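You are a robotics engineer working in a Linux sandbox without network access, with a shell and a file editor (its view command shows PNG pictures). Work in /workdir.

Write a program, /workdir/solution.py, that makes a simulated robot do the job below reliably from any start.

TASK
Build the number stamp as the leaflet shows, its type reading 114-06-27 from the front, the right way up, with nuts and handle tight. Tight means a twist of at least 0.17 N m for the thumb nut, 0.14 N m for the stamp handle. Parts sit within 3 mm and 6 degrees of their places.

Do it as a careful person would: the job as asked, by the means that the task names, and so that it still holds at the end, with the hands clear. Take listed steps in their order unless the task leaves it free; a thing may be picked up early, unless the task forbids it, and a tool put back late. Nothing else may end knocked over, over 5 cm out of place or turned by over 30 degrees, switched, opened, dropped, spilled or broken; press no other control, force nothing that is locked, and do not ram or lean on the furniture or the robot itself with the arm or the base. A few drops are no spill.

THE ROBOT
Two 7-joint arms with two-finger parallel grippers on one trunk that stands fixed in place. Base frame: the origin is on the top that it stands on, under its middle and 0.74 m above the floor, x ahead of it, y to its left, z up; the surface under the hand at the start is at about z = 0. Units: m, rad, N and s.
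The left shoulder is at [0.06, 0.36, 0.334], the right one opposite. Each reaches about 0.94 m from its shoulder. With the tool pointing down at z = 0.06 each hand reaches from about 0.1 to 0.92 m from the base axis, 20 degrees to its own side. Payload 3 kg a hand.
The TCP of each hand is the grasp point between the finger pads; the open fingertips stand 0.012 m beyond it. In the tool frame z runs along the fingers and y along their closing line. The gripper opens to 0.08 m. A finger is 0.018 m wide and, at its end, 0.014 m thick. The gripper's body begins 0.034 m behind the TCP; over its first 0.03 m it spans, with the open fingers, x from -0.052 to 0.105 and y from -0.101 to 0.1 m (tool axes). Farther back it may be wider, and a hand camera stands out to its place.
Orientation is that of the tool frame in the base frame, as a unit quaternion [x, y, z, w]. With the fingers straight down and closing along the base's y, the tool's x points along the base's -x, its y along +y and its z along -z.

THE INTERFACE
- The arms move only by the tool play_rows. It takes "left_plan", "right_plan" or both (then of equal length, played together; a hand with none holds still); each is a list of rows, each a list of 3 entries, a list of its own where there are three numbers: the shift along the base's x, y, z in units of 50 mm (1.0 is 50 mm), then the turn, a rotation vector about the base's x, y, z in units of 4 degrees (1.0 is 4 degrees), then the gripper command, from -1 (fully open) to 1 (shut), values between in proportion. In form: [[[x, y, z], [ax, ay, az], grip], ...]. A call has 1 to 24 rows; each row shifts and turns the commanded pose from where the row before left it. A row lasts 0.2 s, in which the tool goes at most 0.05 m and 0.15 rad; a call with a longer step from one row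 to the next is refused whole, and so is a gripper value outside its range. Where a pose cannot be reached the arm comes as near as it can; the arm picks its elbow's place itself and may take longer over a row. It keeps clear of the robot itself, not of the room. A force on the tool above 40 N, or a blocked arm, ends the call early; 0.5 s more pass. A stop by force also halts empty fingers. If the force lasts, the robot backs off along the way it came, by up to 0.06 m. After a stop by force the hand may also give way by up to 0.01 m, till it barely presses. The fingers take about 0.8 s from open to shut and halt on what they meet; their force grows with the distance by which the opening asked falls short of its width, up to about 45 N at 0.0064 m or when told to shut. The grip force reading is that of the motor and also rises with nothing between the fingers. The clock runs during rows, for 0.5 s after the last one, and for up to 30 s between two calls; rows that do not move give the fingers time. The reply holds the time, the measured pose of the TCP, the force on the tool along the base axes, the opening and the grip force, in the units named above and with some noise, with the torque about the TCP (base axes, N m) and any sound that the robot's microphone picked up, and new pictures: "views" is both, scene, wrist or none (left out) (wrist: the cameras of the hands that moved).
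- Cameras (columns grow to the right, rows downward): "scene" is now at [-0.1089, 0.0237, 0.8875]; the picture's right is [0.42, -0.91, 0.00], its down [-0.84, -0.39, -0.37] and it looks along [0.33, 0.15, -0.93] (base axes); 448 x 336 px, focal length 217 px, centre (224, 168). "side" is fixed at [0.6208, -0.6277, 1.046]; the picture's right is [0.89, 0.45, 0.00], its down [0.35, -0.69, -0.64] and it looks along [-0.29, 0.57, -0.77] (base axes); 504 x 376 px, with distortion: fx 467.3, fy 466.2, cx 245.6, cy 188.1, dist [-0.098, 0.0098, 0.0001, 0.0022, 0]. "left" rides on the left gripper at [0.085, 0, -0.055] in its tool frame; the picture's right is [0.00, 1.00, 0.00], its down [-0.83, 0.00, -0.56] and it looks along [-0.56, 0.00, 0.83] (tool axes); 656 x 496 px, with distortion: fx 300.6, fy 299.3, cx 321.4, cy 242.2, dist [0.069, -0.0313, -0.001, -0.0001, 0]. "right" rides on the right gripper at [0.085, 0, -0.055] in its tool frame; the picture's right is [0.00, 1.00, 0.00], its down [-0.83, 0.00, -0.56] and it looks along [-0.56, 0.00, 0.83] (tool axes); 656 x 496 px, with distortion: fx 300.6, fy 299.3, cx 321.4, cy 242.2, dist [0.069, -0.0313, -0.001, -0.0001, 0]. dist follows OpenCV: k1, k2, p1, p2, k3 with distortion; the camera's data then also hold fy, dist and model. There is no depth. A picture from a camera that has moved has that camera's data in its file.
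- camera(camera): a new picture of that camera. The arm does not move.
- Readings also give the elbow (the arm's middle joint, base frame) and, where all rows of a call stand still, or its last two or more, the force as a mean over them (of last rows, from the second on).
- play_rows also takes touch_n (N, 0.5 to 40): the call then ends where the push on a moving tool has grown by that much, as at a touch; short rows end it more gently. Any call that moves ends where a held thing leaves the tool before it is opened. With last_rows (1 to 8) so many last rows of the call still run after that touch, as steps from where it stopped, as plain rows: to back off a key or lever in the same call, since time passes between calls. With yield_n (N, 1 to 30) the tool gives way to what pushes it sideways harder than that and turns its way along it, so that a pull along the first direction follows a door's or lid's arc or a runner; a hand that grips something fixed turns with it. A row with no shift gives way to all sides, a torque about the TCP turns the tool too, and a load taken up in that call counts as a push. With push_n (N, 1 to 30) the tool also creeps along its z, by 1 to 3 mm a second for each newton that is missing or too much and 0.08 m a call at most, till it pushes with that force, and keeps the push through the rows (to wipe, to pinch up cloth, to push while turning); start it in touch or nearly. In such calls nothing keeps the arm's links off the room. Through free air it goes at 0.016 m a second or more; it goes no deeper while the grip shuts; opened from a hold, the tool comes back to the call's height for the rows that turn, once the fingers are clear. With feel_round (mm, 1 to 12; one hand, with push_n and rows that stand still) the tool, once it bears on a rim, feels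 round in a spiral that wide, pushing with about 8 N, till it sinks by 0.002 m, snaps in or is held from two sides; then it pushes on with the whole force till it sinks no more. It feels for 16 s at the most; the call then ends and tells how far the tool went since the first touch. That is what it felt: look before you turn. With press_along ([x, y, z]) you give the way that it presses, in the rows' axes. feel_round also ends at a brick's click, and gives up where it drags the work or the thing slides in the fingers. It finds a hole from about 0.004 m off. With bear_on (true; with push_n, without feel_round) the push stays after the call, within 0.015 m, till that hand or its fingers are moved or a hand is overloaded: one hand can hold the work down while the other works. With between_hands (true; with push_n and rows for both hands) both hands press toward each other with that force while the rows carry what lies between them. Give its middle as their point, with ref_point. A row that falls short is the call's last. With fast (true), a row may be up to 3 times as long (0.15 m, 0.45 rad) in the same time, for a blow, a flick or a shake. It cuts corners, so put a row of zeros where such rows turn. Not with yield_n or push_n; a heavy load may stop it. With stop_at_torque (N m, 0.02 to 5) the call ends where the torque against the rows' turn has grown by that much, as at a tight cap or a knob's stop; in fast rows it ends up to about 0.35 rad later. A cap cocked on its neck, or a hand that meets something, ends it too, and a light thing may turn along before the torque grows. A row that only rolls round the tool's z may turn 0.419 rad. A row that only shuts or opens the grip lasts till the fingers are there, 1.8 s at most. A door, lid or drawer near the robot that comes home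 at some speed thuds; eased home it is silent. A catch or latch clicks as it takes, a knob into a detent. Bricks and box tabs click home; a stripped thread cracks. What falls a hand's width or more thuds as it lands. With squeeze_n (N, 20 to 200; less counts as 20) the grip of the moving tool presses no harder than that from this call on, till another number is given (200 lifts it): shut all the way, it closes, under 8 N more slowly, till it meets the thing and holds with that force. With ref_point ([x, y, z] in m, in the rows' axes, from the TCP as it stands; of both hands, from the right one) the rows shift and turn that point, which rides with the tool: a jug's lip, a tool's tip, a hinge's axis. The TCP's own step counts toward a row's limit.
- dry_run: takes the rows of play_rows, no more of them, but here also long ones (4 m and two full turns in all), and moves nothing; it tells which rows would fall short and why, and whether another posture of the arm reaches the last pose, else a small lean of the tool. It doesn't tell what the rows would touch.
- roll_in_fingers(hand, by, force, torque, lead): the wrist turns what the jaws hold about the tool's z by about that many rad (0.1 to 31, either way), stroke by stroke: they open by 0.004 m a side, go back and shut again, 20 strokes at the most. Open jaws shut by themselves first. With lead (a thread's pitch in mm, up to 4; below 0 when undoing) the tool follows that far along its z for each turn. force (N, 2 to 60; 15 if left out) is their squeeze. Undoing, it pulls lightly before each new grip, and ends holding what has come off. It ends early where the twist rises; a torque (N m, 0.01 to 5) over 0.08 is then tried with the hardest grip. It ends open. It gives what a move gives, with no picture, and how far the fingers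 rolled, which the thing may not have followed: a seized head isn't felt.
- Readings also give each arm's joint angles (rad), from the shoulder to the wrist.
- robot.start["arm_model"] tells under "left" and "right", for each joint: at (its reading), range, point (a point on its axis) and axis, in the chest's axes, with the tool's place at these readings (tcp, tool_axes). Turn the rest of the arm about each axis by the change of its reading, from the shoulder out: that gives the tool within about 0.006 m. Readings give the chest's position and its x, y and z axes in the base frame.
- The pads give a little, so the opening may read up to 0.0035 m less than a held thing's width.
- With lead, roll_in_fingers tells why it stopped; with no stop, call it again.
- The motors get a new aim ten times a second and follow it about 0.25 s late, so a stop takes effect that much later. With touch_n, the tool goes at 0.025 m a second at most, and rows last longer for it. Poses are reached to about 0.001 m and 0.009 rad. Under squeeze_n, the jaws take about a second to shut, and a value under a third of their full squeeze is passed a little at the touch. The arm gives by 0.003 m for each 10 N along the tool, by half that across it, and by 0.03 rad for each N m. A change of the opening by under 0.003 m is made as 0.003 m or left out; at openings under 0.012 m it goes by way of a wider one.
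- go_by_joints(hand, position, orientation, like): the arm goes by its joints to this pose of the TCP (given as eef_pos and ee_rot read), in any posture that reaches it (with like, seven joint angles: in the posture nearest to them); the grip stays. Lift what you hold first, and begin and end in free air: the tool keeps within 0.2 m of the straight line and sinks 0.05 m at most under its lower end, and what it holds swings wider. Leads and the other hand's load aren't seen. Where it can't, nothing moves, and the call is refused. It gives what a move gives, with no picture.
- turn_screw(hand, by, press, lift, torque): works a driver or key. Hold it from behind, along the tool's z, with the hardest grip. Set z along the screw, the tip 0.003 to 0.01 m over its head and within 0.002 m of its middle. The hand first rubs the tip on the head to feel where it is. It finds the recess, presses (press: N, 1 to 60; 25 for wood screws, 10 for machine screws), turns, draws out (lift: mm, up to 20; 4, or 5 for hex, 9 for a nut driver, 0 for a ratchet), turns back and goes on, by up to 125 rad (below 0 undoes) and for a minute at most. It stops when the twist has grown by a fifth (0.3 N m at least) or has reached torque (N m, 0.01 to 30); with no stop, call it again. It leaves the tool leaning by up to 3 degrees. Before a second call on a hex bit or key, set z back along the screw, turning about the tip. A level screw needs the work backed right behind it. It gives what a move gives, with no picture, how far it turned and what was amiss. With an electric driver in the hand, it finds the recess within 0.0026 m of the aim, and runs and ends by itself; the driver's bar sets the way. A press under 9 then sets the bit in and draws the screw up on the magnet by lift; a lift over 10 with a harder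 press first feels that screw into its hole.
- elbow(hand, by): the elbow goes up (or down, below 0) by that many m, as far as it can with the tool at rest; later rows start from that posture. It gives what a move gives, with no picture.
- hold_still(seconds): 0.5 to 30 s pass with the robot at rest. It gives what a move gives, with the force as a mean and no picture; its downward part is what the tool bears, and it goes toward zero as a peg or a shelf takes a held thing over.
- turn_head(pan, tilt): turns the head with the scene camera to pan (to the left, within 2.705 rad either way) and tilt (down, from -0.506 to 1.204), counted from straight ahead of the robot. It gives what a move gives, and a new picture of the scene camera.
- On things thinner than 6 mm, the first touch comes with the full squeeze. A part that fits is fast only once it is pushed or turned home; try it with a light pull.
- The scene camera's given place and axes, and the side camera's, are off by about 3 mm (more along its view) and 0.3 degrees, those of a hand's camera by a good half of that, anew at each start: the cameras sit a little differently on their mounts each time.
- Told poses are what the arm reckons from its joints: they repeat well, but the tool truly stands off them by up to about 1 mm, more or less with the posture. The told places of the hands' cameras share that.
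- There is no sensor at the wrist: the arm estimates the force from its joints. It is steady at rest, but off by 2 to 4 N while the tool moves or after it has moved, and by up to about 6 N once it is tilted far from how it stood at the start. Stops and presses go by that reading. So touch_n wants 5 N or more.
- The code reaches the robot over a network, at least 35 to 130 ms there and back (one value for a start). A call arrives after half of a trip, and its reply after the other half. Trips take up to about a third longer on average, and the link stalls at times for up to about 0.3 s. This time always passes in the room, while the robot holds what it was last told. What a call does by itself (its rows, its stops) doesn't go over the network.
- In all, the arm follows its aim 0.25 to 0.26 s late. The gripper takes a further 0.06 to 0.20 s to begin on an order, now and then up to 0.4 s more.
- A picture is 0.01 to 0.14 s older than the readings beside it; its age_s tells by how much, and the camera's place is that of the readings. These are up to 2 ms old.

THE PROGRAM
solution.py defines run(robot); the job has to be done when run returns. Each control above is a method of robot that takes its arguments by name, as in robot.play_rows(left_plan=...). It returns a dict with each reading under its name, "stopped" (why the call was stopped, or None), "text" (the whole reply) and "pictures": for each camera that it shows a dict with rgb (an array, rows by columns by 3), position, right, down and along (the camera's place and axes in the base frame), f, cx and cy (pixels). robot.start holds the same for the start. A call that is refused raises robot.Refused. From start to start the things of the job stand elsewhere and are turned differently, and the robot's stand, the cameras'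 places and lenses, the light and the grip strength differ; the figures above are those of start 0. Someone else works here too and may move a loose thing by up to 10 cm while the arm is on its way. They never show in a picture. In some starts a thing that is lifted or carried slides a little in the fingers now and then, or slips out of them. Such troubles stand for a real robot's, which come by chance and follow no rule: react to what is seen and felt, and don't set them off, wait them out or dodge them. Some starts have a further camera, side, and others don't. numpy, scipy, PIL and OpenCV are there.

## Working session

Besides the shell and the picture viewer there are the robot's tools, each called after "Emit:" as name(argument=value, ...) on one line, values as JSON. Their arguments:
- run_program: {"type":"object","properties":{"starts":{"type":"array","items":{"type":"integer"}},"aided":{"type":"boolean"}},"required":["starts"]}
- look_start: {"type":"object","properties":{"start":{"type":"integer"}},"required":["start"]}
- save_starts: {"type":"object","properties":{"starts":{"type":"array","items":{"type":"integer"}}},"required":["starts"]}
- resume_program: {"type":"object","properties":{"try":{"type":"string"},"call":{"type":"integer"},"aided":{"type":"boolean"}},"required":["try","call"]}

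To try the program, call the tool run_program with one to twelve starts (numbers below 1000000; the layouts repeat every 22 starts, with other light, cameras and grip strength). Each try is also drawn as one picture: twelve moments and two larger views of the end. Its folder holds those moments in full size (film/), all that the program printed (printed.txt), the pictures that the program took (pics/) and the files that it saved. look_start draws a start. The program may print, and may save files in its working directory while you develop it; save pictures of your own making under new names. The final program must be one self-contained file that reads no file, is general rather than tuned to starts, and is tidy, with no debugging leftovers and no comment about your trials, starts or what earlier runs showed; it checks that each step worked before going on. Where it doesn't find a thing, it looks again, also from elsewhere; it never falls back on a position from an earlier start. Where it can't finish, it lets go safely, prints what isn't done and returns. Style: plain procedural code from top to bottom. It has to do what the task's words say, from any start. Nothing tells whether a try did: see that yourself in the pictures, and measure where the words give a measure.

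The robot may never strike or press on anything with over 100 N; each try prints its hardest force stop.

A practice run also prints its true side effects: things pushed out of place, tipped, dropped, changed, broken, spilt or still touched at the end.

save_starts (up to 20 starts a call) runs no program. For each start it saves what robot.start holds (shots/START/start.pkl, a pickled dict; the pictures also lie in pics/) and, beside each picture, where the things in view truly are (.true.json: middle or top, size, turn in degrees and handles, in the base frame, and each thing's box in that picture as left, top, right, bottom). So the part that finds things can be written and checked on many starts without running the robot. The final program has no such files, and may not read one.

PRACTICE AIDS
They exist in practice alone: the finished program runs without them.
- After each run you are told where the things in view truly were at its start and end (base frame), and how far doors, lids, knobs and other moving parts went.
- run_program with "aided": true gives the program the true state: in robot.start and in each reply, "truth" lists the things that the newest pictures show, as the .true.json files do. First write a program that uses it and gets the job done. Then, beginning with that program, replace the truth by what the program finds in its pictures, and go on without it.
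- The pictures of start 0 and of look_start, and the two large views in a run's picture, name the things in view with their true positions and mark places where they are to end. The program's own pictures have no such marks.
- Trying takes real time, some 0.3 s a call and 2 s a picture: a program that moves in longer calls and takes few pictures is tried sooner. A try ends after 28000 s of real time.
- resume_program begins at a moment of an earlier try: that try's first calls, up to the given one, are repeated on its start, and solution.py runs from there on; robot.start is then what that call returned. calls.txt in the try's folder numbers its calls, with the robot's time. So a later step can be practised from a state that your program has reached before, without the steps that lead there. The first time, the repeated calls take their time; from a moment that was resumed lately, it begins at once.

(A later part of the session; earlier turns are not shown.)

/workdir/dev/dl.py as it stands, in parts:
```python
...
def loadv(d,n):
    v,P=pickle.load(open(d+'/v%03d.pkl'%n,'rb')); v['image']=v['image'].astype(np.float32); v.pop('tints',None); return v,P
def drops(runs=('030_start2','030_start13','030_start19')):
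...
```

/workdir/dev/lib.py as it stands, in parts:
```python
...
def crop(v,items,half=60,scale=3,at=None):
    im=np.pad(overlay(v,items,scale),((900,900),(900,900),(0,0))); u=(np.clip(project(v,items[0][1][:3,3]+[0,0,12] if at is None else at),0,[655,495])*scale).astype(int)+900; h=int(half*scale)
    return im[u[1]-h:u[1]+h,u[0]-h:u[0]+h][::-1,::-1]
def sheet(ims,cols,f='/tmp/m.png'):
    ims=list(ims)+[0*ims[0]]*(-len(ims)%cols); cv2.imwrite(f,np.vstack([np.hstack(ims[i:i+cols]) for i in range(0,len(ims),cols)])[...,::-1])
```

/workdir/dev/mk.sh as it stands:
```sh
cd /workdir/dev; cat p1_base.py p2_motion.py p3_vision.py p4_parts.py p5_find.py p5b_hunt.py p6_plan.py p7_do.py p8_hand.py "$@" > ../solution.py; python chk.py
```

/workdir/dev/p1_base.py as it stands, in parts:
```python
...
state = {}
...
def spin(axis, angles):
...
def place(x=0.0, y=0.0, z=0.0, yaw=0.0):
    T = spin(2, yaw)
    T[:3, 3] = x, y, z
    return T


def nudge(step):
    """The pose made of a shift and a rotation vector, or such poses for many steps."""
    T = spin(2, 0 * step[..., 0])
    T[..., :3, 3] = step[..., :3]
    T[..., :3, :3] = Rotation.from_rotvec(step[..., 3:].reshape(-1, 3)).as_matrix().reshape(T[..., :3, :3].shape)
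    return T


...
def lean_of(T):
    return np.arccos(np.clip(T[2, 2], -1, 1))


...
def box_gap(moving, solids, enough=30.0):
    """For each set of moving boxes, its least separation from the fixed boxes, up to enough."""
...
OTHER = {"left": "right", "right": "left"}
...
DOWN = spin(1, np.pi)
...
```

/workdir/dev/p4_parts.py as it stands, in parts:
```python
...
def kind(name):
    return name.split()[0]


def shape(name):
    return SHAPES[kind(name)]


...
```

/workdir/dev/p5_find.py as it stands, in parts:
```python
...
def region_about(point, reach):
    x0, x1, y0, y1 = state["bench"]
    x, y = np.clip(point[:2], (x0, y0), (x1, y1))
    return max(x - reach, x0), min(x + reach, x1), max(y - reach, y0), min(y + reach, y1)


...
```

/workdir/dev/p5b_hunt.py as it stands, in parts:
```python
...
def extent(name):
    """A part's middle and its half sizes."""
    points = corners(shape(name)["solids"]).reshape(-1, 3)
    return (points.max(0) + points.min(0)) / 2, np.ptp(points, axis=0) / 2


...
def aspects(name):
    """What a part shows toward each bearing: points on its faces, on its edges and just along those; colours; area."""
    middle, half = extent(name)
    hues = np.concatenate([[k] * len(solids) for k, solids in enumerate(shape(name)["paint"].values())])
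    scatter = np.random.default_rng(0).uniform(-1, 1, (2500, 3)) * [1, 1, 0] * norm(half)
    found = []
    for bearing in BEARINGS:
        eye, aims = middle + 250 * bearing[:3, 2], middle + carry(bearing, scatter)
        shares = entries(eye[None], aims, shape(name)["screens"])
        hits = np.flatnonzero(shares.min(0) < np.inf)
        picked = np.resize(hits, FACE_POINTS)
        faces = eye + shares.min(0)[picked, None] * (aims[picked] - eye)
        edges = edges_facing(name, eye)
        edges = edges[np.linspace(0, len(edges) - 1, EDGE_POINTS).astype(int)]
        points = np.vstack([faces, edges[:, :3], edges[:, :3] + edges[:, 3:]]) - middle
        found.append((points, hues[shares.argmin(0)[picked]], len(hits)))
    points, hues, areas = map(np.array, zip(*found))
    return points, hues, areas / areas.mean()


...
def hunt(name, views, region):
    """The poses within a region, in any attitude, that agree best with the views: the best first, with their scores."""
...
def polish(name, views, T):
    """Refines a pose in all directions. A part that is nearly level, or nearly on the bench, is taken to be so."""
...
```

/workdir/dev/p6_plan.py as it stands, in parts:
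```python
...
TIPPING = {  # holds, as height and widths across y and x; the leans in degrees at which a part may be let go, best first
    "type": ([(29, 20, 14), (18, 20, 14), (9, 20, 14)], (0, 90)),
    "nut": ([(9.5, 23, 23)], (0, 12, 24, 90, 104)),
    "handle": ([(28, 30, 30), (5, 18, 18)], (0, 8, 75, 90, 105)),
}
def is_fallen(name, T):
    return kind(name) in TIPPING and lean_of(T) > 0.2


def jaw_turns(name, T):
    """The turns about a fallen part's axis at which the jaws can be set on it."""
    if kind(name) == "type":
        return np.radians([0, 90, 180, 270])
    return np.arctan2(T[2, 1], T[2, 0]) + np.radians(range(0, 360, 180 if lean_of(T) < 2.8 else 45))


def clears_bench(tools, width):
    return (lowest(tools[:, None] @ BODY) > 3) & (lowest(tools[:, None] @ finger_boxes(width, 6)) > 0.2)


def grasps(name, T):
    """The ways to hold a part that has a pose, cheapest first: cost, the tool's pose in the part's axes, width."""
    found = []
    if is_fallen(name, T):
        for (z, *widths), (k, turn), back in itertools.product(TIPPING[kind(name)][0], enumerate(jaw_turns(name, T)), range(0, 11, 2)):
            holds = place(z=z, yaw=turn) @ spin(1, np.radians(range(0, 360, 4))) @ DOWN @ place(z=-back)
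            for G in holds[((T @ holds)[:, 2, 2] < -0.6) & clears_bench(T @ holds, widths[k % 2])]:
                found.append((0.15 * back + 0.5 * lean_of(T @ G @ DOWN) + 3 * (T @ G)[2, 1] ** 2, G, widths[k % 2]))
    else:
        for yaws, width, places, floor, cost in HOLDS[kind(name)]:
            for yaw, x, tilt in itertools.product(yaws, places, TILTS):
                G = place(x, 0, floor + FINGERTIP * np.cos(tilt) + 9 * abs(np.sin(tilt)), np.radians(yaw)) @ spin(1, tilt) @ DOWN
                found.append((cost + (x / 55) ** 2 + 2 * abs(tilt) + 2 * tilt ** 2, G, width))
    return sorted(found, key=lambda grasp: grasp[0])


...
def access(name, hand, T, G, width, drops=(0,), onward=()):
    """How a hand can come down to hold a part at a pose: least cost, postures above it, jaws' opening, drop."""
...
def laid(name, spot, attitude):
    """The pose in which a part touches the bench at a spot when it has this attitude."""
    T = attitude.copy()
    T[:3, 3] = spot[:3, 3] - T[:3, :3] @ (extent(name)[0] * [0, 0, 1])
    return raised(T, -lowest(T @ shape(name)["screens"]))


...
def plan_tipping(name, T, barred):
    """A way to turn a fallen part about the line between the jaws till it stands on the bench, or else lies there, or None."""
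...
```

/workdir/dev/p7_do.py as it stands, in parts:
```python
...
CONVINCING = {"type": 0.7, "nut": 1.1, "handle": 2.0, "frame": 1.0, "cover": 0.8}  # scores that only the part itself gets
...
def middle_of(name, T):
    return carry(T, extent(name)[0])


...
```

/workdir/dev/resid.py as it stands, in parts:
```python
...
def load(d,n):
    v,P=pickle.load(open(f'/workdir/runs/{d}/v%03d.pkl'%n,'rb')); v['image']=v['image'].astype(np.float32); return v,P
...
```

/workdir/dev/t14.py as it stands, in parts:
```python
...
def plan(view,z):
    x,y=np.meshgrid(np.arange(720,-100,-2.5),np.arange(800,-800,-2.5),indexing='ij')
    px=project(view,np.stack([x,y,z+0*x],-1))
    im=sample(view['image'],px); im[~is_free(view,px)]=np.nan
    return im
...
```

```bash
cd /workdir/dev; cat p8_hand.py p9_job.py dbg.py x12.py x7.py t45.py
```

```text
# ---------------------------------------------------------------- handling parts

def shows(name, view, T, met):
    """Whether a view bears out that a part is at a fitted pose: by its edges, and by its label or colour."""
    if is_fallen(name, T) or name == "cover":
        return met > 0.45
    if kind(name) == "type":
        return met > 0.5 and read_label([view], T)[1] > 0.55
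    z, _, _, (x0, x1, y0, y1) = LOOKS[kind(name)][:4]
    x, y = np.meshgrid(np.linspace(x0, x1, 12), np.linspace(y0, y1, 6))
    colour = likeness([view], carry(T, np.stack([x, y, 0 * x + z], 2)), name).mean()
    trace("colour", name, float(colour))
    return met > 0.45 and colour > 0.08


def shift_to_fit(name, view, T, reach):
    """Fits a part that may have been shifted by up to reach and turned a little, but not lifted or tipped."""
    turn = 0 if kind(name) in SCREWED and not is_fallen(name, T) else 0.006 * reach
    return fit(name, [view], T, (reach, reach, 0, 0, 0, turn), (3, 3, 0, 0, 0, turn))


def sight(name, hand):
    """Looks at a part that is thought to be at its known place. Tells whether it is."""
    view = look(hand)
    T, met = shift_to_fit(name, view, state["places"][name], 7)
    if not shows(name, view, T, met):
        trace("not sighted", name, float(met), view["n"])
        state["misses"].append(middle_of(name, T))
        lose(name)
        return False
    if kind(name) == "type" and not is_fallen(name, T):
        sign, _, T = read_label([view], T)
        if sign != state["signs"][name] and name in state["out of rack"]:
            lose(name)
            name = f"type {len(POCKETS) + len(state['signs'])}"
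            state["out of rack"].add(name)
        state["signs"][name] = sign
    note(name, T)
    return True


def refit_held(hand, view):
    """Corrects where the held part sits in the fingers, in which it may have sunk or swung."""
    name, in_hand = state["held"][hand]
    tool, long = view["tool"], name in LONG
    pads = place(*tool[:3, 3], np.arctan2(-tool[0, 1], tool[1, 1]))
    turn, sway = 0.01 * (kind(name) not in SCREWED), 0.03 * (name == "handle")
    T, met = fit(name, [view], tool @ in_hand, (0,) * 6, (0.3 * long, 1, 1, turn, turn, turn), pads)
    if met < 0.7:
        slid, slid_met = fit(name, [view], tool @ in_hand, (6 * long, 0, 7, 4 * sway, 0.2, 0), (2 * long, 1, 2, 0.01 + sway, 0.05, turn), pads)
        slid_met > met + 0.1 and trace("slid?", float(met), float(slid_met), (inv(tool) @ slid)[:3, 3] - in_hand[:3, 3], np.degrees(lean_of(slid)))
        if slid_met > met + 0.2:
            T = slid
    state["held"][hand], view["held"][name] = (name, inv(tool) @ T), T
    held_truth(hand, view, met)


def come_over(hand, way):
    """Takes the arm to the handiest of the postures from which it can come down in a way that was planned."""
    return travel(hand, way["Q"][np.argmin(way["costs"] + detour(way["Q"], joints(hand)))])


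def let_go(hand, jaws):
    name, in_hand = state["held"].pop(hand)
    note(name, tool_pose(hand) @ in_hand)
    set_jaws(hand, jaws)
    rise(hand)


def take(name, plan):
    """Picks a part up as planned. Tells whether it is in the hand, or None where the plan is not to blame."""
    hand, G, planned, sign = plan["hand"], plan["G"], state["places"][name], state["signs"].get(name)
    set_jaws(hand, plan["take"]["jaws"])
    if not travel(hand, plan["q"]):
        return False
    if not sight(name, hand):
        return False
    if name not in state["places"] or state["signs"].get(name) != sign:
        return None
    T = state["places"][name]
    shift, turn = difference(planned, T)
    if norm(shift) > 8 or norm(turn) > 0.15:
        return None
    if not in_reach(hand, rows_to(hand, as_gripped(name, T) @ G, 8)):
        trace("out of reach")
        return False
    glide(hand, raised(as_gripped(name, T) @ G, 18), 8)
    closer, met = shift_to_fit(name, look(hand), T, 2)
    T = as_gripped(name, closer if met > 0.45 else T)
    if glide(hand, raised(T @ G, 3), 8, touch_n=8):
        glide(hand, T @ G, 2, touch_n=6)
    shift, turn = difference(T @ G, tool_pose(hand))
    trace("at grasp", shift, np.degrees(turn))
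    if norm(shift) > 3.5 or norm(turn) > 0.06:
        return False
    set_jaws(hand, 0)
    stand(hand, 3)
    if abs(opening(hand) - plan["width"]) > 3.5:
        trace("bad grip", opening(hand))
        set_jaws(hand, plan["take"]["jaws"])
        state["misses"].append(middle_of(name, T))
        lose(name)
        return False
    turn = 0 if kind(name) in SCREWED else 0.02
    T, _ = fit(name, [look(hand)], T, (0,) * 6, (1.5, 1.5, 0, 0, 0, turn))
    in_hand = inv(tool_pose(hand)) @ T
    state["held"][hand] = name, in_hand
    state["out of rack"].add(name)
    del state["places"][name]
    if "path" not in plan:
        rise(hand)
    return hand in state["held"] or None


def refit_host(host, view):
    T, met = fit(host, [view], state["places"][host], (3, 3, 0, 0, 0, 0.01), (2, 2, 0.3 * (host == "frame"), 0, 0, 0.01))
    if met > 0.4:
        state["places"][host] = T
        state["places"].update({name: T @ seat for name, seat in state["built"].items()})
    return met > 0.4


def line_up(hand, host, seat, height):
    """Looks at the held part and its host and moves it to a height over its seat. Gives the tool's pose at the seat, or None."""
    view = look(hand)
    refit_held(hand, view)
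    name, in_hand = state["held"][hand]
    if name != "frame":
        refit_host(host, view)
    aim = state["places"][host] @ seat @ inv(in_hand)
    if kind(name) in SCREWED and lean_of(view["held"][name]) > 0.06:
        return None
    return aim if in_reach(hand, rows_to(hand, aim, 6)) and glide(hand, raised(aim, height), 6) else None


def insert(hand, host, seat, entry):
    """Lowers the held part onto a seat, given in its host's axes, which it enters from this height."""
    for attempt in range(4):
        for height in (entry + 7, entry + 2):
            aim = line_up(hand, host, seat, height) if hand in state["held"] else None
            if aim is None:
                trace("can't line up")
                return False
        if entry < 5 or glide(hand, raised(aim, 3), 2, touch_n=7):
            glide(hand, raised(aim, -2.5), 1, touch_n=7)
        tell("down", hand); trace("err", difference(aim, tool_pose(hand))[0], np.degrees(difference(aim, tool_pose(hand))[1]))
        if attempt and hand in state["held"] and tool_pose(hand)[2, 3] > aim[2, 3] + 2.5:
            stand(hand, 5, push_n=6, feel_round=3, press_along=[0, 0, -1])
            tell("felt", hand); trace("err", difference(aim, tool_pose(hand))[0])
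        if tool_pose(hand)[2, 3] < aim[2, 3] + 2.5:
            return hand in state["held"]
        glide(hand, raised(aim, entry + 7), 4)
    return False


def set_down(hand, plan):
    """Puts the held part on the bench: where a relay was planned, else on any bare place that the hand can get to."""
    name, in_hand = state["held"][hand]
    fallen = is_fallen(name, plan["start"])
    attitude = plan["start"] if fallen else spin(2, yaw_of(tool_pose(hand) @ in_hand))
    goals = [laid(name, spot, spin(2, turn) @ attitude) for spot in free_spots(name) for turn in (0, 0.8, -0.8, 1.6, -1.6)]
    for goal in [plan["goal"]] * ("direct" not in plan) + goals:
        way = access(name, hand, goal, inv(state["held"][hand][1]), opening(hand), (0, 2, 6, 11, 16))
        if way["cost"] < np.inf and box_gap(goal @ shape(name)["solids"], obstacles()) > 5 and come_over(hand, way):
            refit_held(hand, look(hand))
            aim = raised(goal, way["drop"]) @ inv(state["held"][hand][1])
            if in_reach(hand, rows_to(hand, aim, 8)):
                if glide(hand, raised(aim, 14), 8):
                    glide(hand, raised(aim, -2), 2, touch_n=6)
                if hand in state["held"]:
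                    let_go(hand, way["jaws"])
                    note(name, place(*state["places"][name][:2, 3], 0, yaw_of(goal)))
                    if fallen:
                        lose(name)
        if hand not in state["held"]:
            return


def drag(hand, plan):
    """Pulls the held frame along the bench as planned."""
    offset = place(*difference(plan["path"][0] @ plan["G"], tool_pose(hand))[0])
    for goal in offset @ plan["path"][1:] @ plan["G"]:
        if not (hand in state["held"] and in_reach(hand, rows_to(hand, goal, 7)) and glide(hand, goal, 7)):
            break
    if hand in state["held"]:
        let_go(hand, plan["put"]["jaws"])


def is_seated(name, hand, goal):
    """Looks whether a part sits at its goal, a type with its sign the right way up, and notes its pose."""
    view = look(hand)
    if kind(name) == "type":
        sign, match, T = read_label([view], goal, 3)
        seated = sign == state["signs"][name] and match > 0.55 and np.allclose(T, goal)
        trace("seated", name, seated, sign, float(match))
    else:
        T, met = fit(name, [view], goal, (2, 2, 0, 0, 0, 0), (2, 2, 2, 0.02, 0.02, 0.03))
        shift, turn = difference(goal, T)
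        seated = shows(name, view, T, met) and np.abs(shift).max() < 2.4 and norm(turn) < 0.07
        trace("seated", name, seated, shift, np.degrees(turn), float(met))
    note(name, place(*T[:2, 3], goal[2, 3], yaw_of(T)))
    if not seated:
        lose(name)
    return seated


def plan_step(name, goals, barred, plumb):
    """A part's next move: straight to one of its goals where that is handy, else to a better place on the bench."""
    T = state["places"][name]
    if is_fallen(name, T):
        return plan_tipping(name, T, barred)
    plan = None if name == "cover" and abs(T[2, 1]) > 0.05 else plan_move(name, T, goals, barred, 5.5, plumb=plumb)
    if plan:
        return {**plan, "direct": True}
    plans = [plan_relay(name, T, goals, barred, plumb)]
    if name == "frame" and not (plans[0] and plans[0]["cost"] < 4):
        plans.append(plan_drag(T, goals, barred))
    return min(filter(None, plans), key=lambda plan: plan["cost"], default=None)


def deliver(name, host, seats, entry, finish, plumb=False):
    """Brings a part to one of its seats on a host, by way of the bench where need be, and finishes it there."""
    barred, sign = [], state["signs"].get(name)
    for _ in range(state.get('tries', 12)):
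        if name not in state["places"] and not locate(name) or state["signs"].get(name) != sign:
            return False
        T, plan = state["places"][name], plan_step(name, [state["places"][host] @ seat for seat in seats], barred, plumb)
        if not plan:
            trace("no plan", name, T[:3].ravel())
            lose(name)
            barred.clear()
            continue
        hand, seat, direct = plan["hand"], inv(state["places"][host]) @ plan["goal"], "direct" in plan
        trace("=====", name, sign, "direct" if direct else "drag" if "path" in plan else "relay %.0f->%.0f" % (np.degrees(lean_of(T)), np.degrees(lean_of(plan["goal"]))), hand, plan["cost"], plan["G"][:3].ravel(), plan["take"]["jaws"], plan["put"]["jaws"], T[:3, 3])
        if direct and name in LONG and come_over(hand, plan["put"]):
            refit_host(host, look(hand))
        taken = take(name, plan)
        if taken is False:
            barred.append((hand, as_gripped(name, T) @ plan["G"]))
        elif taken and "path" in plan:
            drag(hand, plan)
        elif taken and direct:
            fitted = come_over(hand, plan["put"]) and insert(hand, host, seat, entry)
            if fitted and finish(name, plan, state["places"][host] @ seat):
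                if host == "frame":
                    state["built"][name] = seat
                    note(name, state["places"][host] @ seat)
                return True
            if hand in state["held"] or fitted and plumb:
                barred.append((hand, plan["goal"] @ plan["G"]))
        rise(hand)
        if hand in state["held"]:
            set_down(hand, plan)
        if hand in state["held"]:
            return False
    return False


def leave(name, plan, goal):
    let_go(plan["hand"], plan["put"]["jaws"])
    return is_seated(name, plan["hand"], goal)


# ---------------------------------------------------------------- the job

TEXT = "114-06-27"
TWIST = {"nut": 0.2, "handle": 0.17}  # N m, a little over the 0.17 and 0.14 that count as tight
THREAD = 5.5  # how far a nut or the handle goes down its stud, at 1 mm a turn


def roll(hand, way):
    """Rolls the upright tool about its axis as far as the wrist has room, clockwise for way 1. Gives the angle."""
    Q = joints(hand) + np.outer(way * MIRROR[hand] * 0.4 * np.arange(1, 12), np.eye(7)[6])
    inside = np.where(way * MIRROR[hand] > 0, JOINT_MAX[6] - Q[:, 6], Q[:, 6] - JOINT_MIN[6]) > 0.3
    count = np.cumprod(inside & (arm_room(hand, Q, obstacles(), joints(OTHER[hand])) > -8)).sum()
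    rows = [[[0, 0, 0], list(way * tool_pose(hand)[:3, 2] * np.degrees(0.4) / 4), state["grip"][hand]]] * count
    while rows and not in_reach(hand, rows):
        rows = rows[:-2]
    return 0.4 * len(rows) if rows and not call("play_rows", **{hand + "_plan": rows})["stopped"] else 0.0


def regrip(hand, point, width):
    """Centres the open, upright jaws on a point and shuts them. Tells whether they meet a thing of this width."""
    glide(hand, place(*point, yaw_of(tool_pose(hand) @ DOWN)) @ DOWN, 4, touch_n=12)
    set_jaws(hand, 0)
    return abs(opening(hand) - width) < 3.5


def run_down(name, plan, home, angle):
    """Turns a gripped part by strokes till the jaws slip on it. Tells whether the wrist then feels it tight."""
    hand, turned = plan["hand"], 0.0
    for strokes in range(60):
        turned += roll(hand, 1)
        if turned < 0.7 * (strokes - 1):
            trace("no roll room")
            return False
        set_jaws(hand, plan["width"] + 8)
        roll(hand, -1)
        if not regrip(hand, carry(home, [0, 0, plan["G"][2, 3] + max(0.5, THREAD - 1 - turned / 6)]), plan["width"]):
            return False
        if turned > angle:
            break
    stopped = call("roll_in_fingers", hand=hand, by=3, torque=TWIST[kind(name)], lead=1.0)["stopped"]
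    st("checked %s" % stopped, hand, name, home)
    return "torque asked for" in (stopped or "")


def screw_home(name, plan, goal):
    """Screws a part that is held on its stud down. Tells whether it is tight and lies on what it clamps."""
    hand, home, angle = plan["hand"], raised(goal, -THREAD), 48
    del state["held"][hand]
    note(name, home)
    st("contact", hand, name, home)
    roll(hand, -1)
    for _ in range(4):
        tight = run_down(name, plan, home, angle)
        set_jaws(hand, plan["put"]["jaws"])
        rise(hand)
        view = look(hand)
        T, met = fit(name, [view], raised(home, 3), (0, 0, 5, 0, 0, 0), (0.5, 0.5, 2, 0, 0, 0))
        gap = T[2, 3] - home[2, 3]
        trace("screwed", name, tight, float(gap), float(met), shows(name, view, T, met))
        if tight and gap < 2.5:
            return True
        if not regrip(hand, carry(home, [0, 0, plan["G"][2, 3] + 2]), plan["width"]):
            break
        angle = 8 + 7 * max(gap, 0)
    set_jaws(hand, plan["put"]["jaws"])
    lose(name)
    return False


def set_type(slot, sign):
    for _ in range(3):
        names = [name for name, known in state["signs"].items() if known == sign and name not in state["built"]]
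        names.sort(key=lambda name: name not in state["places"])
        if names and deliver(names[0], "frame", [place(PITCH * (slot - 4), 0, -2)], 17, leave):
            return True
        if names and state["signs"][names[0]] == sign:
            break
        read_rack(close_views(state["places"]["rack"][:3, 3]))
    return False


def round_seats(x, z):
    return [place(x, 0, z, yaw) for yaw in np.radians(ROUND)]


def build():
    """Does the leaflet's steps in their order. Gives what is left undone, or None."""
    clear_the_way()
    missing = survey()
    checkpoint("survey")
    if missing:
        return f"nothing is built, as the {missing} can't be found"
    if not deliver("frame", "jig", [place(z=17)], 7, leave):
        return "the frame is not in the jig, and nothing is built on it"
    checkpoint("frame")
    for slot, sign in enumerate(TEXT):
        if not set_type(slot, sign):
            return f"the type '{TEXT[slot:]}', the cover, the nuts and the handle are not fitted"
    checkpoint("type")
    if not deliver("cover", "frame", [place(z=34), place(z=34, yaw=np.pi)], 13, leave):
        return "the cover, the nuts and the handle are not fitted"
    checkpoint("cover")
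    for name, x in (("nut 1", -STUD), ("nut 2", STUD)):
        if not deliver(name, "frame", round_seats(x, 45), 3, screw_home, plumb=True):
            return "the nuts are not both tight, and the handle is not fitted"
    checkpoint("nuts")
    if not deliver("handle", "frame", round_seats(0, 47.5), 3, screw_home, plumb=True):
        return "the handle is not tight"
    return None


import pickle, time, os
np.set_printoptions(precision=2, suppress=True, linewidth=250)
def trace(*a):
    open('trace.txt', 'a').write('[%d %.0f] ' % (state.get('calls', 0), state['reading']['clock']) + ' '.join(str(round(x, 2) if isinstance(x, float) else x) for x in a) + '\n')
class Counted:
    def __init__(s, r): s.r = r; s.Refused = r.Refused; s.start = r.start
    def __getattr__(s, n):
        def f(**k):
            out = getattr(s.r, n)(**k)
            state['calls'] = state.get('calls', 0) + 1
            if out.get('truth'): state['truth'] = out['truth']
            if out.get('stopped'): trace('STOP', n, out['stopped'])
            return out
        return f
_look = look
def look(hand):
    v = _look(hand); state['n'] = state.get('n', 0) + 1; v['n'] = state['n']
    pickle.dump(({**v, 'image': np.clip(v['image'] + .5, 0, 255).astype(np.uint8), 'truth': state.get('truth')}, dict(state['places'])), open('v%03d.pkl' % state['n'], 'wb'))
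    return v
_fit = fit
def fit(name, views, T, *a, **k):
    U, met = _fit(name, views, T, *a, **k)
    if state.get('logfits'):
        d = difference(T, U); trace('  fit', name, [v.get('n') for v in views], 'at', U[:3, 3], 'moved', d[0], np.degrees(d[1]), 'met', float(met))
        pickle.dump((name, [v.get('n') for v in views], U), open('fits.pkl', 'ab'))
    return U, met
def checkpoint(tag):
    trace('CHECKPOINT', tag); pickle.dump({k: v for k, v in state.items() if k not in ('robot', 'reading')}, open(f'state_{tag}.pkl', 'wb'))
def begin(robot, file=None):
    state.update(robot=Counted(robot), reading=robot.start, places={}, held={}, missing={}, signs={}, calibrated=set(), grip={h: -1.0 for h in OTHER}, parked={h: None for h in OTHER}, mount={h: np.eye(4) for h in OTHER})
    state['out of rack'] = set(); state['built'] = {}; state['misses'] = []
    if file: state.update(pickle.load(open(file, 'rb')))
def force(hand): return np.array(state['reading'][hand + '_contact_force'])
def tell(tag, hand):
    r = state['reading']; trace(tag, tool_pose(hand)[:3, 3], 'F', force(hand), 'M', r[hand + '_moment'], 'open', opening(hand), 'grip', r[hand + '_grasp_force'], '|', ' / '.join(l for l in r['text'].split('\n') if not l.startswith(('left_', 'right_', 'chest', 'head', 'clock', 'truth')))[:420])

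MIDDLE = {'type': (0, 0, 18), 'nut': (0, 0, 7.5), 'handle': (0, 0, 18), 'cover': (0, 0, 7.5), 'frame': (0, -7, 23)}
def truth_of(name, T):
    c = carry(T, MIDDLE[kind(name)]); ts = [t for t in state.get('truth') or [] if kind(name) in t['name']]
    return min(ts, key=lambda t: norm(np.array(t['centre']) * 1000 - c), default=None), c
def held_truth(hand, view, met):
    name, in_hand = state['held'][hand]; T = view['tool'] @ in_hand; t, c = truth_of(name, T)
    if t:
        e = (np.array(t['centre']) * 1000 - c) @ view['tool'][:3, :3]
        if np.abs(e).max() > 1.3 or t['tilt'] > 2 or met < 0.45 or state.get('verbose'): trace('HELD', view.get('n'), name, 'true-believed', e.round(1), 'true in tool', carry(inv(view['tool']), np.array(t['centre']) * 1000).round(1), 'tilt', t['tilt'], 'believed', round(np.degrees(lean_of(T)), 1), 'met', float(met))
def st(tag, hand, name, goal):
    t, c = truth_of(name, goal); r = state['reading']
    trace(tag, (tool_pose(hand)[:3, 3] - goal[:3, 3]).round(1), 'lean %.1f' % np.degrees(lean_of(tool_pose(hand) @ DOWN)), 'Fz', force(hand)[2], 'Mz', r[hand + '_moment'][2], 'op %.1f' % opening(hand), 'g', r[hand + '_grasp_force'], '|', t['centre'], t['yaw'], t['tilt'], [l for l in r['text'].split('\n') if 'sound' in l or 'short' in l or 'reach' in l or 'heard' in l])
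def true_near(name, T):
    t, c = truth_of(name, T)
    return t and ((np.array(t['centre']) * 1000).round(), t['tilt'])
_travel, _rise = travel, rise
def let_slip(hand):
    """practice only: opens the fingers on the way, to try the recovery"""
    name, in_hand = state['held'][hand]; rng = state['rng']; g = 1 - (opening(hand) + 8) / 40; v = list(rng.normal(0, 0.15, 2)) + [0.1]
    w = list(rng.normal(0, 0.5, 3)); state['slips'].remove(name if name in state['slips'] else kind(name)); state['held'].pop(hand)
    state['missing'][name] = tool_pose(hand) @ in_hand; trace('LOST (let slip)', name, state['missing'][name][:3, 3])
    call('play_rows', **{hand + '_plan': [[v, w, 1]] * 2 + [[v, w, g]] * 3}); state['grip'][hand] = g; stand(hand, 6)
def travel(hand, goal):
    if hand in state['held'] and (state['held'][hand][0] in state.get('slips', ()) or kind(state['held'][hand][0]) in state.get('slips', ())) and state['rng'].uniform() < state.get('p', 0.7):
        route = free_route(hand, goal, []); u = state['rng'].uniform(-0.3, 1.2)
        if route is not None:
            if u > 1: _travel(hand, goal)
            elif u > 0: swing(hand, joints(hand) + u * (route[0] - joints(hand)))
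            if hand in state['held']: let_slip(hand)
            return False
    return _travel(hand, goal)

def run(robot):
    begin(robot); state['tries'] = 10; state['rng'] = np.random.default_rng(int(robot.start['left_eef_pos'][0] * 1e4))
    state['slips'] = ['frame', 'type', 'type', 'type', 'cover', 'nut 1', 'nut 2', 'handle']; state['p'] = 1
    clear_the_way(); survey(); checkpoint('survey')
    trace('RESULT frame', deliver('frame', 'jig', [place(z=17)], 7, leave))
    state['p'] = 0.6
    for slot, sign in enumerate(TEXT[:3]): trace('RESULT type', sign, set_type(slot, sign))
    state['p'] = 1
    if 'frame' in state['places']: trace('RESULT cover', deliver("cover", "frame", [place(z=34), place(z=34, yaw=np.pi)], 13, leave))
    for name, x, z in (('nut 1', -STUD, 45), ('nut 2', STUD, 45), ('handle', 0, 47.5)):
        def finish(name, plan, goal):
            st('on stud', plan['hand'], name, goal); let_go(plan['hand'], 40); return True
        trace('RESULT', name, deliver(name, 'frame', round_seats(x, z), 3, finish, plumb=True))
    for hand in OTHER: park(hand)

def run(robot):
    begin(robot); state['tries'] = 6
    undone = build(); trace('RESULT', undone); print(undone)
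    for hand in OTHER: park(hand)
from dl import *
D=pickle.load(open('/tmp/drops.pkl','rb')); a,b=map(int,sys.argv[1:3]); seen=[]
for i in range(a,b):
    e=D[i]; vs=[loadv(e['d'],n)[0] for n in e['ns']]; state['places']=loadv(e['d'],e['ns'][0])[1]; state['bench']=e['bench']; name=e['name']
    for sc,T in hunt(name,vs,region_about(e['before'][:3,3],170))[:3]:
        T,met=polish(name,vs,T); c=middle_of(name,T)
        if sc<CONVINCING[kind(name)] or met<.6 or any(norm(c-u)<8 for u in seen) or not is_fallen(name,T): continue
        seen.append(c); t0=time.time(); plan=plan_tipping(name,T,[])
        print(i,name[:4],c.round(),'lean %.0f'%np.degrees(lean_of(T)),'%.0fs'%(time.time()-t0),plan and (plan['hand'],round(plan['cost'],1),'to %.0f'%np.degrees(lean_of(plan['goal'])),'tilts %.0f %.0f'%tuple(np.degrees(lean_of(P@plan['G']@DOWN)) for P in (T,plan['goal'])),plan['G'][:3,3].round(),plan['take']['jaws'],plan['put']['drop']),flush=True)
```

```bash
cd /workdir/dev; cat dl.py lib.py | head -80; cat > t46.py <<'E'
from dl import *
D=pickle.load(open('/tmp/drops.pkl','rb')); seen=[]; out=[]
for i,e in enumerate(D):
    vs=[loadv(e['d'],n)[0] for n in e['ns']]; state['places']=loadv(e['d'],e['ns'][0])[1]; state['bench']=e['bench']; name=e['name']
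    for sc,T in hunt(name,vs,region_about(e['before'][:3,3],170))[:3]:
        T,met=polish(name,vs,T); c=middle_of(name,T)
        if sc<CONVINCING[kind(name)] or met<.6 or any(norm(c-u)<8 for u in seen): continue
        seen.append(c); out.append((i,name,T,dict(state['places']))); print(i,name,c.round(),'lean %.0f'%np.degrees(lean_of(T)))
pickle.dump(out,open('/tmp/fallen.pkl','wb'))
E
sh mk.sh p9_job.py dbg.py x12.py; time python t46.py
```

```text
from lib import *
def loadv(d,n):
    v,P=pickle.load(open(d+'/v%03d.pkl'%n,'rb')); v['image']=v['image'].astype(np.float32); v.pop('tints',None); return v,P
def drops(runs=('030_start2','030_start13','030_start19')):
    out=[]
    for r in runs:
        d='/workdir/runs/'+r; f=open(d+'/drops.pkl','rb'); L=[]
        while True:
            try: L.append(pickle.load(f))
            except EOFError: break
        wide=L[-1][3]; taken=[]
        allt=[t for n in wide for t in loadv(d,n)[0]['truth']]
        for name,where,before,ns,bench in L[:-1]:
            ns=ns or wide; P=loadv(d,ns[0])[1]
            cand=[t for n in ns for t in loadv(d,n)[0]['truth'] if kind(name) in t['name'] and 'rack' not in t['name']]+[t for t in allt if kind(name) in t['name'] and 'rack' not in t['name']]
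            known=[carry(T,[0,0,18 if kind(k)=='type' else 7.5]) for k,T in P.items() if kind(k)==kind(name)]+taken
            cand=[t for t in cand if all(norm(np.array(t['centre'])*1000-c)>6 for c in known)]
            t=min(cand,key=lambda t:norm(np.array(t['centre'])[:2]*1000-before[:2,3])); c=np.array(t['centre'])*1000; taken.append(c)
            out.append(dict(d=d,name=name,where=where,before=before,ns=ns,bench=bench,t=t,c=c,wide=wide))
    return out
if __name__=='__main__':
    D=drops(); pickle.dump(D,open('/tmp/drops.pkl','wb')); ims=[]
    for i,e in enumerate(D):
        print(i,e['name'],e['where'],'moved %.0f'%norm(e['c'][:2]-e['before'][:2,3]),e['c'],e['t']['tilt'],len(e['ns']))
        vs=[loadv(e['d'],n)[0] for n in e['ns']]; v=max(vs,key=lambda v:is_free(v,project(v,e['c'][None]))[0]*1000-norm(v['eye'][:3,3]-e['c']))
        im=crop(v,[],45,2,at=e['c']).copy(); cv2.putText(im,str(i),(3,16),0,.55,(255,255,0),2); ims.append(im)
    sheet(ims,7)
import glob, pickle, json, os, time, sys
for _f in ['p1_base','p2_motion','p3_vision','p4_parts','p5_find','p5b_hunt','p6_plan','p7_do','p8_hand']:
    if os.path.exists(f'/workdir/dev/{_f}.py'): exec(compile(open(f'/workdir/dev/{_f}.py').read(), _f, 'exec'))
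np.set_printoptions(precision=2,suppress=True,linewidth=200)
def trace(*a): pass
def rundir(n): return sorted(glob.glob(f'/workdir/runs/008_start{n}')+glob.glob(f'/workdir/runs/009_start{n}')+glob.glob(f'/workdir/runs/010_start{n}'))[-1]
def pics(n,kind=''): return [pickle.load(open(f,'rb')) for f in sorted(glob.glob(rundir(n)+f'/snap_*{kind}*.pkl'))]
def mk(p): return make_view(p['hand'],p,p['tool'],p['opening'],p['q'])
def truth(n):
    out={}
    ts=[t for p in pics(n) for t in p['truth'] or []]
    for f in glob.glob(f'/workdir/shots/{n}/pics/*.true.json'): ts+=json.load(open(f))['things']
    for t in ts:
        c=np.array(t['centre'])*1000
        if not any(norm(c-np.array(u['centre'])*1000)<5 for u in out.get(t['name'],[])): out.setdefault(t['name'],[]).append(t)
    return out
state.update(mount={h:np.eye(4) for h in OTHER},places={},held={},missing={},signs={})
def calib(n):
    f=f'/tmp/mount{n}.pkl'
    if not os.path.exists(f):
        P=pics(n)[:11]; pickle.dump({P[i]['hand']:camera_mount([mk(p) for p in P[i:i+3]])[0] for i in (0,6)},open(f,'wb'))
    state['mount']=pickle.load(open(f,'rb'))
def true_pose(t,kind_):
    c=np.array(t['centre'])*1000; T=place(c[0],c[1],t['foot_top_z'][0]*1000,np.radians(t['yaw']))
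    return T@place(y=7) if kind_=='frame' else T
def overlay(v,items,scale=3):
    im=cv2.resize(np.clip(v['image'],0,255).astype(np.uint8),None,fx=scale,fy=scale,interpolation=cv2.INTER_CUBIC)
    for name,T in items:
        for u in project(v,carry(T,edges_in_sight(name)(v,T)[:,:3])): cv2.circle(im,(int((u[0]+.5)*scale),int((u[1]+.5)*scale)),1,(0,255,255),-1)
    return im
def crop(v,items,half=60,scale=3,at=None):
    im=np.pad(overlay(v,items,scale),((900,900),(900,900),(0,0))); u=(np.clip(project(v,items[0][1][:3,3]+[0,0,12] if at is None else at),0,[655,495])*scale).astype(int)+900; h=int(half*scale)
    return im[u[1]-h:u[1]+h,u[0]-h:u[0]+h][::-1,::-1]
def sheet(ims,cols,f='/tmp/m.png'):
    ims=list(ims)+[0*ims[0]]*(-len(ims)%cols); cv2.imwrite(f,np.vstack([np.hstack(ims[i:i+cols]) for i in range(0,len(ims),cols)])[...,::-1])
0 type 0 [100. 498.   7.] lean 89
1 type 1 [394. 218.   8.] lean 88
2 type 4 [232. 343.  34.] lean 179
2 type 4 [209. 366.  24.] lean 19
3 type 6 [396. 149.   7.] lean 90
4 type 7 [295.  38.  26.] lean 42
5 type 8 [405. 532.   8.] lean 89
6 type 9 [ 461. -140.    8.] lean 87
7 type 11 [342.  81.  18.] lean 180
8 nut 1 [403. 167.   8.] lean 178
9 nut 2 [373. 128.   8.] lean 179
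10 handle [347.  44.  13.] lean 74
11 type 0 [220. 179.  10.] lean 88
12 type 1 [411. -87.  11.] lean 87
13 type 2 [ 201. -183.    8.] lean 89
14 type 4 [337. 139.  25.] lean 66
15 type 6 [458. -38.  18.] lean 0
16 type 7 [ 309. -108.    8.] lean 88
17 type 8 [412. 238.  11.] lean 88
19 type 11 [ 313. -148.    8.] lean 93
20 nut 1 [ 366. -215.   11.] lean 88
21 nut 2 [ 258. -118.   40.] lean 0
22 handle [422. -23.  17.] lean 178
23 type 0 [312. 429.   8.] lean 88
23 type 0 [197. 409.   8.] lean 86
24 type 2 [ 185. -114.    8.] lean 89
25 type 4 [214. 331.  22.] lean 0
26 type 6 [463. -15.   9.] lean 92
27 type 7 [369.  -1.  10.] lean 90
29 type 9 [417.   2.   7.] lean 90
32 nut 2 [372.  27.   7.] lean 0
33 handle [172. -19.  13.] lean 76
real	1m37.972s
user	2m12.724s
sys	0m12.045s
```

```bash
cd /workdir/dev; python - <<'E'
import re
s=open('p6_plan.py').read()
s=s.replace('''    "type": ([(29, 20, 14), (18, 20, 14), (9, 20, 14)], (0, 90)),
    "nut": ([(9.5, 23, 23)], (0, 12, 24, 90, 104)),
''','''    "type": ([(29, 20, 14), (18, 20, 14), (9, 20, 14)], (0, 8, 90, 110, 130)),
    "nut": ([(9.5, 23, 23), (6, 23, 23), (13, 23, 23)], (0, 12, 24, 90, 100, 110)),
''')
s=s.replace('''        for (z, *widths), (k, turn), back in itertools.product(TIPPING[kind(name)][0], enumerate(jaw_turns(name, T)), range(0, 11, 2)):
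            holds = place(z=z, yaw=turn) @ spin(1, np.radians(range(0, 360, 4))) @ DOWN @ place(z=-back)
            for G in holds[((T @ holds)[:, 2, 2] < -0.6) & clears_bench(T @ holds, widths[k % 2])]:
                found.append((0.15 * back + 0.5 * lean_of(T @ G @ DOWN) + 3 * (T @ G)[2, 1] ** 2, G, widths[k % 2]))
''','''        middle, half = extent(name)
        pivots = [(place(z=z, yaw=turn), widths[k % 2]) for z, *widths in TIPPING[kind(name)][0] for k, turn in enumerate(jaw_turns(name, T))]
        pivots += [(place(*middle) @ spin(0, roll), 2 * half[2]) for roll in (np.pi / 2, -np.pi / 2)]
        for (pivot, width), back in itertools.product(pivots, range(0, 11, 2)):
            holds = pivot @ spin(1, np.radians(range(0, 360, 4))) @ DOWN @ place(z=-back)
            for G in holds[((T @ holds)[:, 2, 2] < -0.5) & (np.abs((T @ holds)[:, 2, 1]) < 0.5) & clears_bench(T @ holds, width)]:
                found.append((0.15 * back + 0.5 * lean_of(T @ G @ DOWN) + 3 * (T @ G)[2, 1] ** 2, G, width))
''')
open('p6_plan.py','w').write(s)
E
cat > t47.py <<'E'
from dl import *
F=pickle.load(open('/tmp/fallen.pkl','rb')); a,b=map(int,sys.argv[1:3])
for i,name,T,P in F[a::b] if b<10 else F[a:a+1]:
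    state['places']=P
    for step in range(4):
        if not is_fallen(name,T): break
        t0=time.time(); plan=plan_tipping(name,T,[])
        print('   '*step,i,name[:4],middle_of(name,T).round(),'lean %.0f'%np.degrees(lean_of(T)),'%.0fs'%(time.time()-t0),plan and (plan['hand'],round(plan['cost'],1),'to %.0f'%np.degrees(lean_of(plan['goal'])),'tilts %.0f %.0f'%tuple(np.degrees(lean_of(P@plan['G']@DOWN)) for P in (T,plan['goal'])),plan['G'][:3,3].round(),plan['width'],plan['take']['jaws'],plan['put']['drop']),flush=True)
        if not plan: break
        g=plan['goal']; l=lean_of(g)
        if l<1: break
        ax=np.cross([0,0,1],g[:3,2]); ax/=norm(ax); A=nudge(np.r_[0,0,0,ax*(np.radians(75 if name=='handle' else 90)-l)])@g
        T=laid(name,place(*middle_of(name,g)[:2]),A)
E
(OMP_NUM_THREADS=1 python t47.py 0 2 > /tmp/a.txt 2>&1 &  OMP_NUM_THREADS=1 timeout 550 python t47.py 1 2 > /tmp/b.txt 2>&1; wait); cat /tmp/a.txt /tmp/b.txt
```

```text
 0 type [100. 498.   7.] lean 89 4s ('left', np.float64(4.6), 'to 8', 'tilts 21 60', array([-7.,  0., 32.]), 20, 36, 0)
 2 type [232. 343.  34.] lean 179 31s ('right', np.float64(2.2), 'to 110', 'tilts 32 38', array([0., 0., 9.]), 14, 30, 0)
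    2 type [360. 120.  10.] lean 90 6s ('right', np.float64(1.2), 'to 90', 'tilts 2 2', array([ 0.,  4., 29.]), 14, 30, 0)
       2 type [ 400. -160.   10.] lean 90 5s ('right', np.float64(2.1), 'to 0', 'tilts 26 64', array([ 0.,  5., 32.]), 14, 30, 3)
 3 type [396. 149.   7.] lean 90 1s ('right', np.float64(3.7), 'to 0', 'tilts 26 64', array([ 9.,  0., 33.]), 20, 36, 0)
 5 type [405. 532.   8.] lean 89 1s ('left', np.float64(3.0), 'to 0', 'tilts 29 60', array([ 9.,  0., 34.]), 20, 36, 0)
 7 type [342.  81.  18.] lean 180 6s ('right', np.float64(0.9), 'to 110', 'tilts 20 50', array([0., 0., 9.]), 14, 30, 0)
    7 type [ 400. -160.   10.] lean 90 14s ('left', np.float64(2.6), 'to 8', 'tilts 18 64', array([ 0.,  6., 31.]), 14, 30, 0)
 9 nut  [373. 128.   8.] lean 179 8s ('right', np.float64(2.2), 'to 110', 'tilts 21 50', array([ 3.,  1., -2.]), 23, 39, 0)
    9 nut  [400. -60.  11.] lean 90 11s ('left', np.float64(0.9), 'to 90', 'tilts 1 1', array([2., 0., 8.]), np.float64(15.0), np.float64(31.0), 0)
       9 nut  [360. 120.  11.] lean 90 6s ('right', np.float64(2.7), 'to 24', 'tilts 10 56', array([10.,  2., 15.]), 23, 39, 3)
 11 type [220. 179.  10.] lean 88 6s ('right', np.float64(1.1), 'to 90', 'tilts 0 2', array([ 0.,  2., 29.]), 14, 30, 3)
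    11 type [ 360. -100.   10.] lean 90 3s ('right', np.float64(2.5), 'to 0', 'tilts 26 64', array([ 0.,  5., 32.]), 14, 30, 3)
 13 type [ 201. -183.    8.] lean 89 35s None
 17 type [412. 238.  11.] lean 88 4s ('left', np.float64(2.6), 'to 0', 'tilts 48 40', array([ 0.,  5., 35.]), 14, 30, 3)
 20 nut  [ 366. -215.   11.] lean 88 7s ('right', np.float64(3.5), 'to 12', 'tilts 24 52', array([ 0.,  5., 16.]), 23, 39, 3)
 22 hand [422. -23.  17.] lean 178 8s ('right', np.float64(2.8), 'to 90', 'tilts 37 54', array([-2., -4., -1.]), 18, 34, 3)
    22 hand [ 380. -100.   13.] lean 75 5s ('left', np.float64(1.6), 'to 0', 'tilts 15 60', array([ 0.,  0., 28.]), 30, 46, 0)
 23 type [197. 409.   8.] lean 86 9s None
 27 type [369.  -1.  10.] lean 90 3s ('left', np.float64(3.3), 'to 8', 'tilts 14 68', array([ 0., 10., 31.]), 14, 30, 3)
 1 type [394. 218.   8.] lean 88 2s ('right', np.float64(2.9), 'to 8', 'tilts 12 68', array([10.,  0., 31.]), 20, 36, 3)
 2 type [209. 366.  24.] lean 19 17s ('left', np.float64(3.4), 'to 0', 'tilts 13 32', array([ 0.,  0., 29.]), 14, 30, 0)
 4 type [295.  38.  26.] lean 42 8s ('left', np.float64(3.1), 'to 0', 'tilts 24 32', array([ 5.,  0., 37.]), 20, 30, 0)
 6 type [ 461. -140.    8.] lean 87 2s ('right', np.float64(1.7), 'to 90', 'tilts 3 2', array([-8., -0., 18.]), np.float64(36.0), np.float64(52.0), 0)
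    6 type [360. 120.   7.] lean 90 2s ('right', np.float64(1.5), 'to 90', 'tilts 2 2', array([-6.,  0., 18.]), 20, 36, 0)
       6 type [ 400. -160.    7.] lean 90 1s ('right', np.float64(2.4), 'to 0', 'tilts 26 64', array([-9.,  0., 33.]), 20, 36, 0)
 8 nut  [403. 167.   8.] lean 178 4s ('right', np.float64(3.5), 'to 100', 'tilts 29 52', array([-3.,  4., -3.]), 23, 39, 3)
    8 nut  [400. -60.  11.] lean 90 5s ('left', np.float64(4.5), 'to 24', 'tilts 10 56', array([-6.,  8., 15.]), 23, 39, 3)
 10 hand [347.  44.  13.] lean 74 39s ('right', np.float64(2.8), 'to 90', 'tilts 16 1', array([10., -3., 18.]), np.float64(36.0), np.float64(46.0), 0)
    10 hand [400. -60.  13.] lean 75 9s ('left', np.float64(2.0), 'to 8', 'tilts 3 64', array([ 0.,  0., 28.]), 30, 46, 3)
 12 type [411. -87.  11.] lean 87 4s ('right', np.float64(3.2), 'to 0', 'tilts 23 64', array([-0., -5., 32.]), 14, 30, 3)
 14 type [337. 139.  25.] lean 66 8s ('right', np.float64(1.3), 'to 0', 'tilts 6 60', array([-0., -2., 30.]), 14, 30, 0)
 16 type [ 309. -108.    8.] lean 88 3s ('right', np.float64(2.7), 'to 0', 'tilts 24 64', array([-7.,  0., 33.]), 20, 36, 0)
 19 type [ 313. -148.    8.] lean 93 5s ('right', np.float64(1.8), 'to 90', 'tilts 11 14', array([-6.,  0.,  8.]), 20, 36, 3)
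    19 type [ 360. -100.    7.] lean 90 2s ('left', np.float64(2.8), 'to 8', 'tilts 14 68', array([-10.,   0.,  31.]), 20, 36, 3)
 23 type [312. 429.   8.] lean 88 1s ('right', np.float64(3.2), 'to 0', 'tilts 24 64', array([ 9.,  0., 33.]), 20, 36, 0)
 24 type [ 185. -114.    8.] lean 89 0s ('left', np.float64(5.1), 'to 0', 'tilts 25 64', array([-9.,  0., 33.]), 20, 30, 0)
 26 type [463. -15.   9.] lean 92 1s ('right', np.float64(3.2), 'to 8', 'tilts 17 68', array([-10.,   0.,  31.]), 20, 36, 3)
 29 type [417.   2.   7.] lean 90 2s ('left', np.float64(1.3), 'to 90', 'tilts 1 2', array([-6., -0., 18.]), np.float64(36.0), np.float64(52.0), 0)
    29 type [380.  80.   7.] lean 90 1s ('left', np.float64(3.0), 'to 8', 'tilts 14 68', array([-10.,   0.,  31.]), 20, 36, 3)
 33 hand [172. -19.  13.] lean 76 3s ('right', np.float64(4.5), 'to 0', 'tilts 12 64', array([ 2.,  1., 29.]), 30, 36, 3)
```

```bash
cd /workdir/dev; cat > t48.py <<'E'
from dl import *
F=pickle.load(open('/tmp/fallen.pkl','rb')); D=pickle.load(open('/tmp/drops.pkl','rb')); ims=[]
for i,name,T,P in F:
    c=middle_of(name,T)
    if not (i==13 or i==23 and c[0]<200): continue
    state['places']=P; e=D[i]
    print(i,c,T[:3,:3],{k:(round(float(box_gap(T@shape(name)['solids'],U@shape(k)['solids'])),1)) for k,U in P.items() if box_gap(T@shape(name)['solids'],U@shape(k)['solids'])<30})
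    for n in e['ns']:
        v=loadv(e['d'],n)[0]; ims.append(crop(v,[(name,T)],60,3))
    gs=grasps(name,T); ok=0
    for cost,G,w in gs:
        for h in OTHER:
            a=access(name,h,T,G,w)
            if 'Q' in a: ok+=1; print(h,w,round(cost,1),a['cost']) if ok<10 else 0
    print(len(gs),ok)
sheet(ims,3)
E
python t48.py
```

```text
13 [ 201.45 -183.23    7.52] [[-0.03  1.    0.01]
 [-0.02  0.01 -1.  ]
 [-1.   -0.03  0.02]] {'jig': -0.6, 'frame': 16.8}
211 0
23 [196.67 408.95   8.43] [[ 0.02 -0.64  0.77]
 [ 0.08  0.77  0.63]
 [-1.    0.05  0.07]] {'rack': 2.6}
left 36.0 1.3 inf
right 36.0 1.3 inf
left 36.0 1.3 inf
right 36.0 1.3 inf
left 36.0 1.3 inf
right 36.0 1.3 inf
left 36.0 1.3 inf
right 36.0 1.3 inf
left 36.0 1.3 inf
213 70
```

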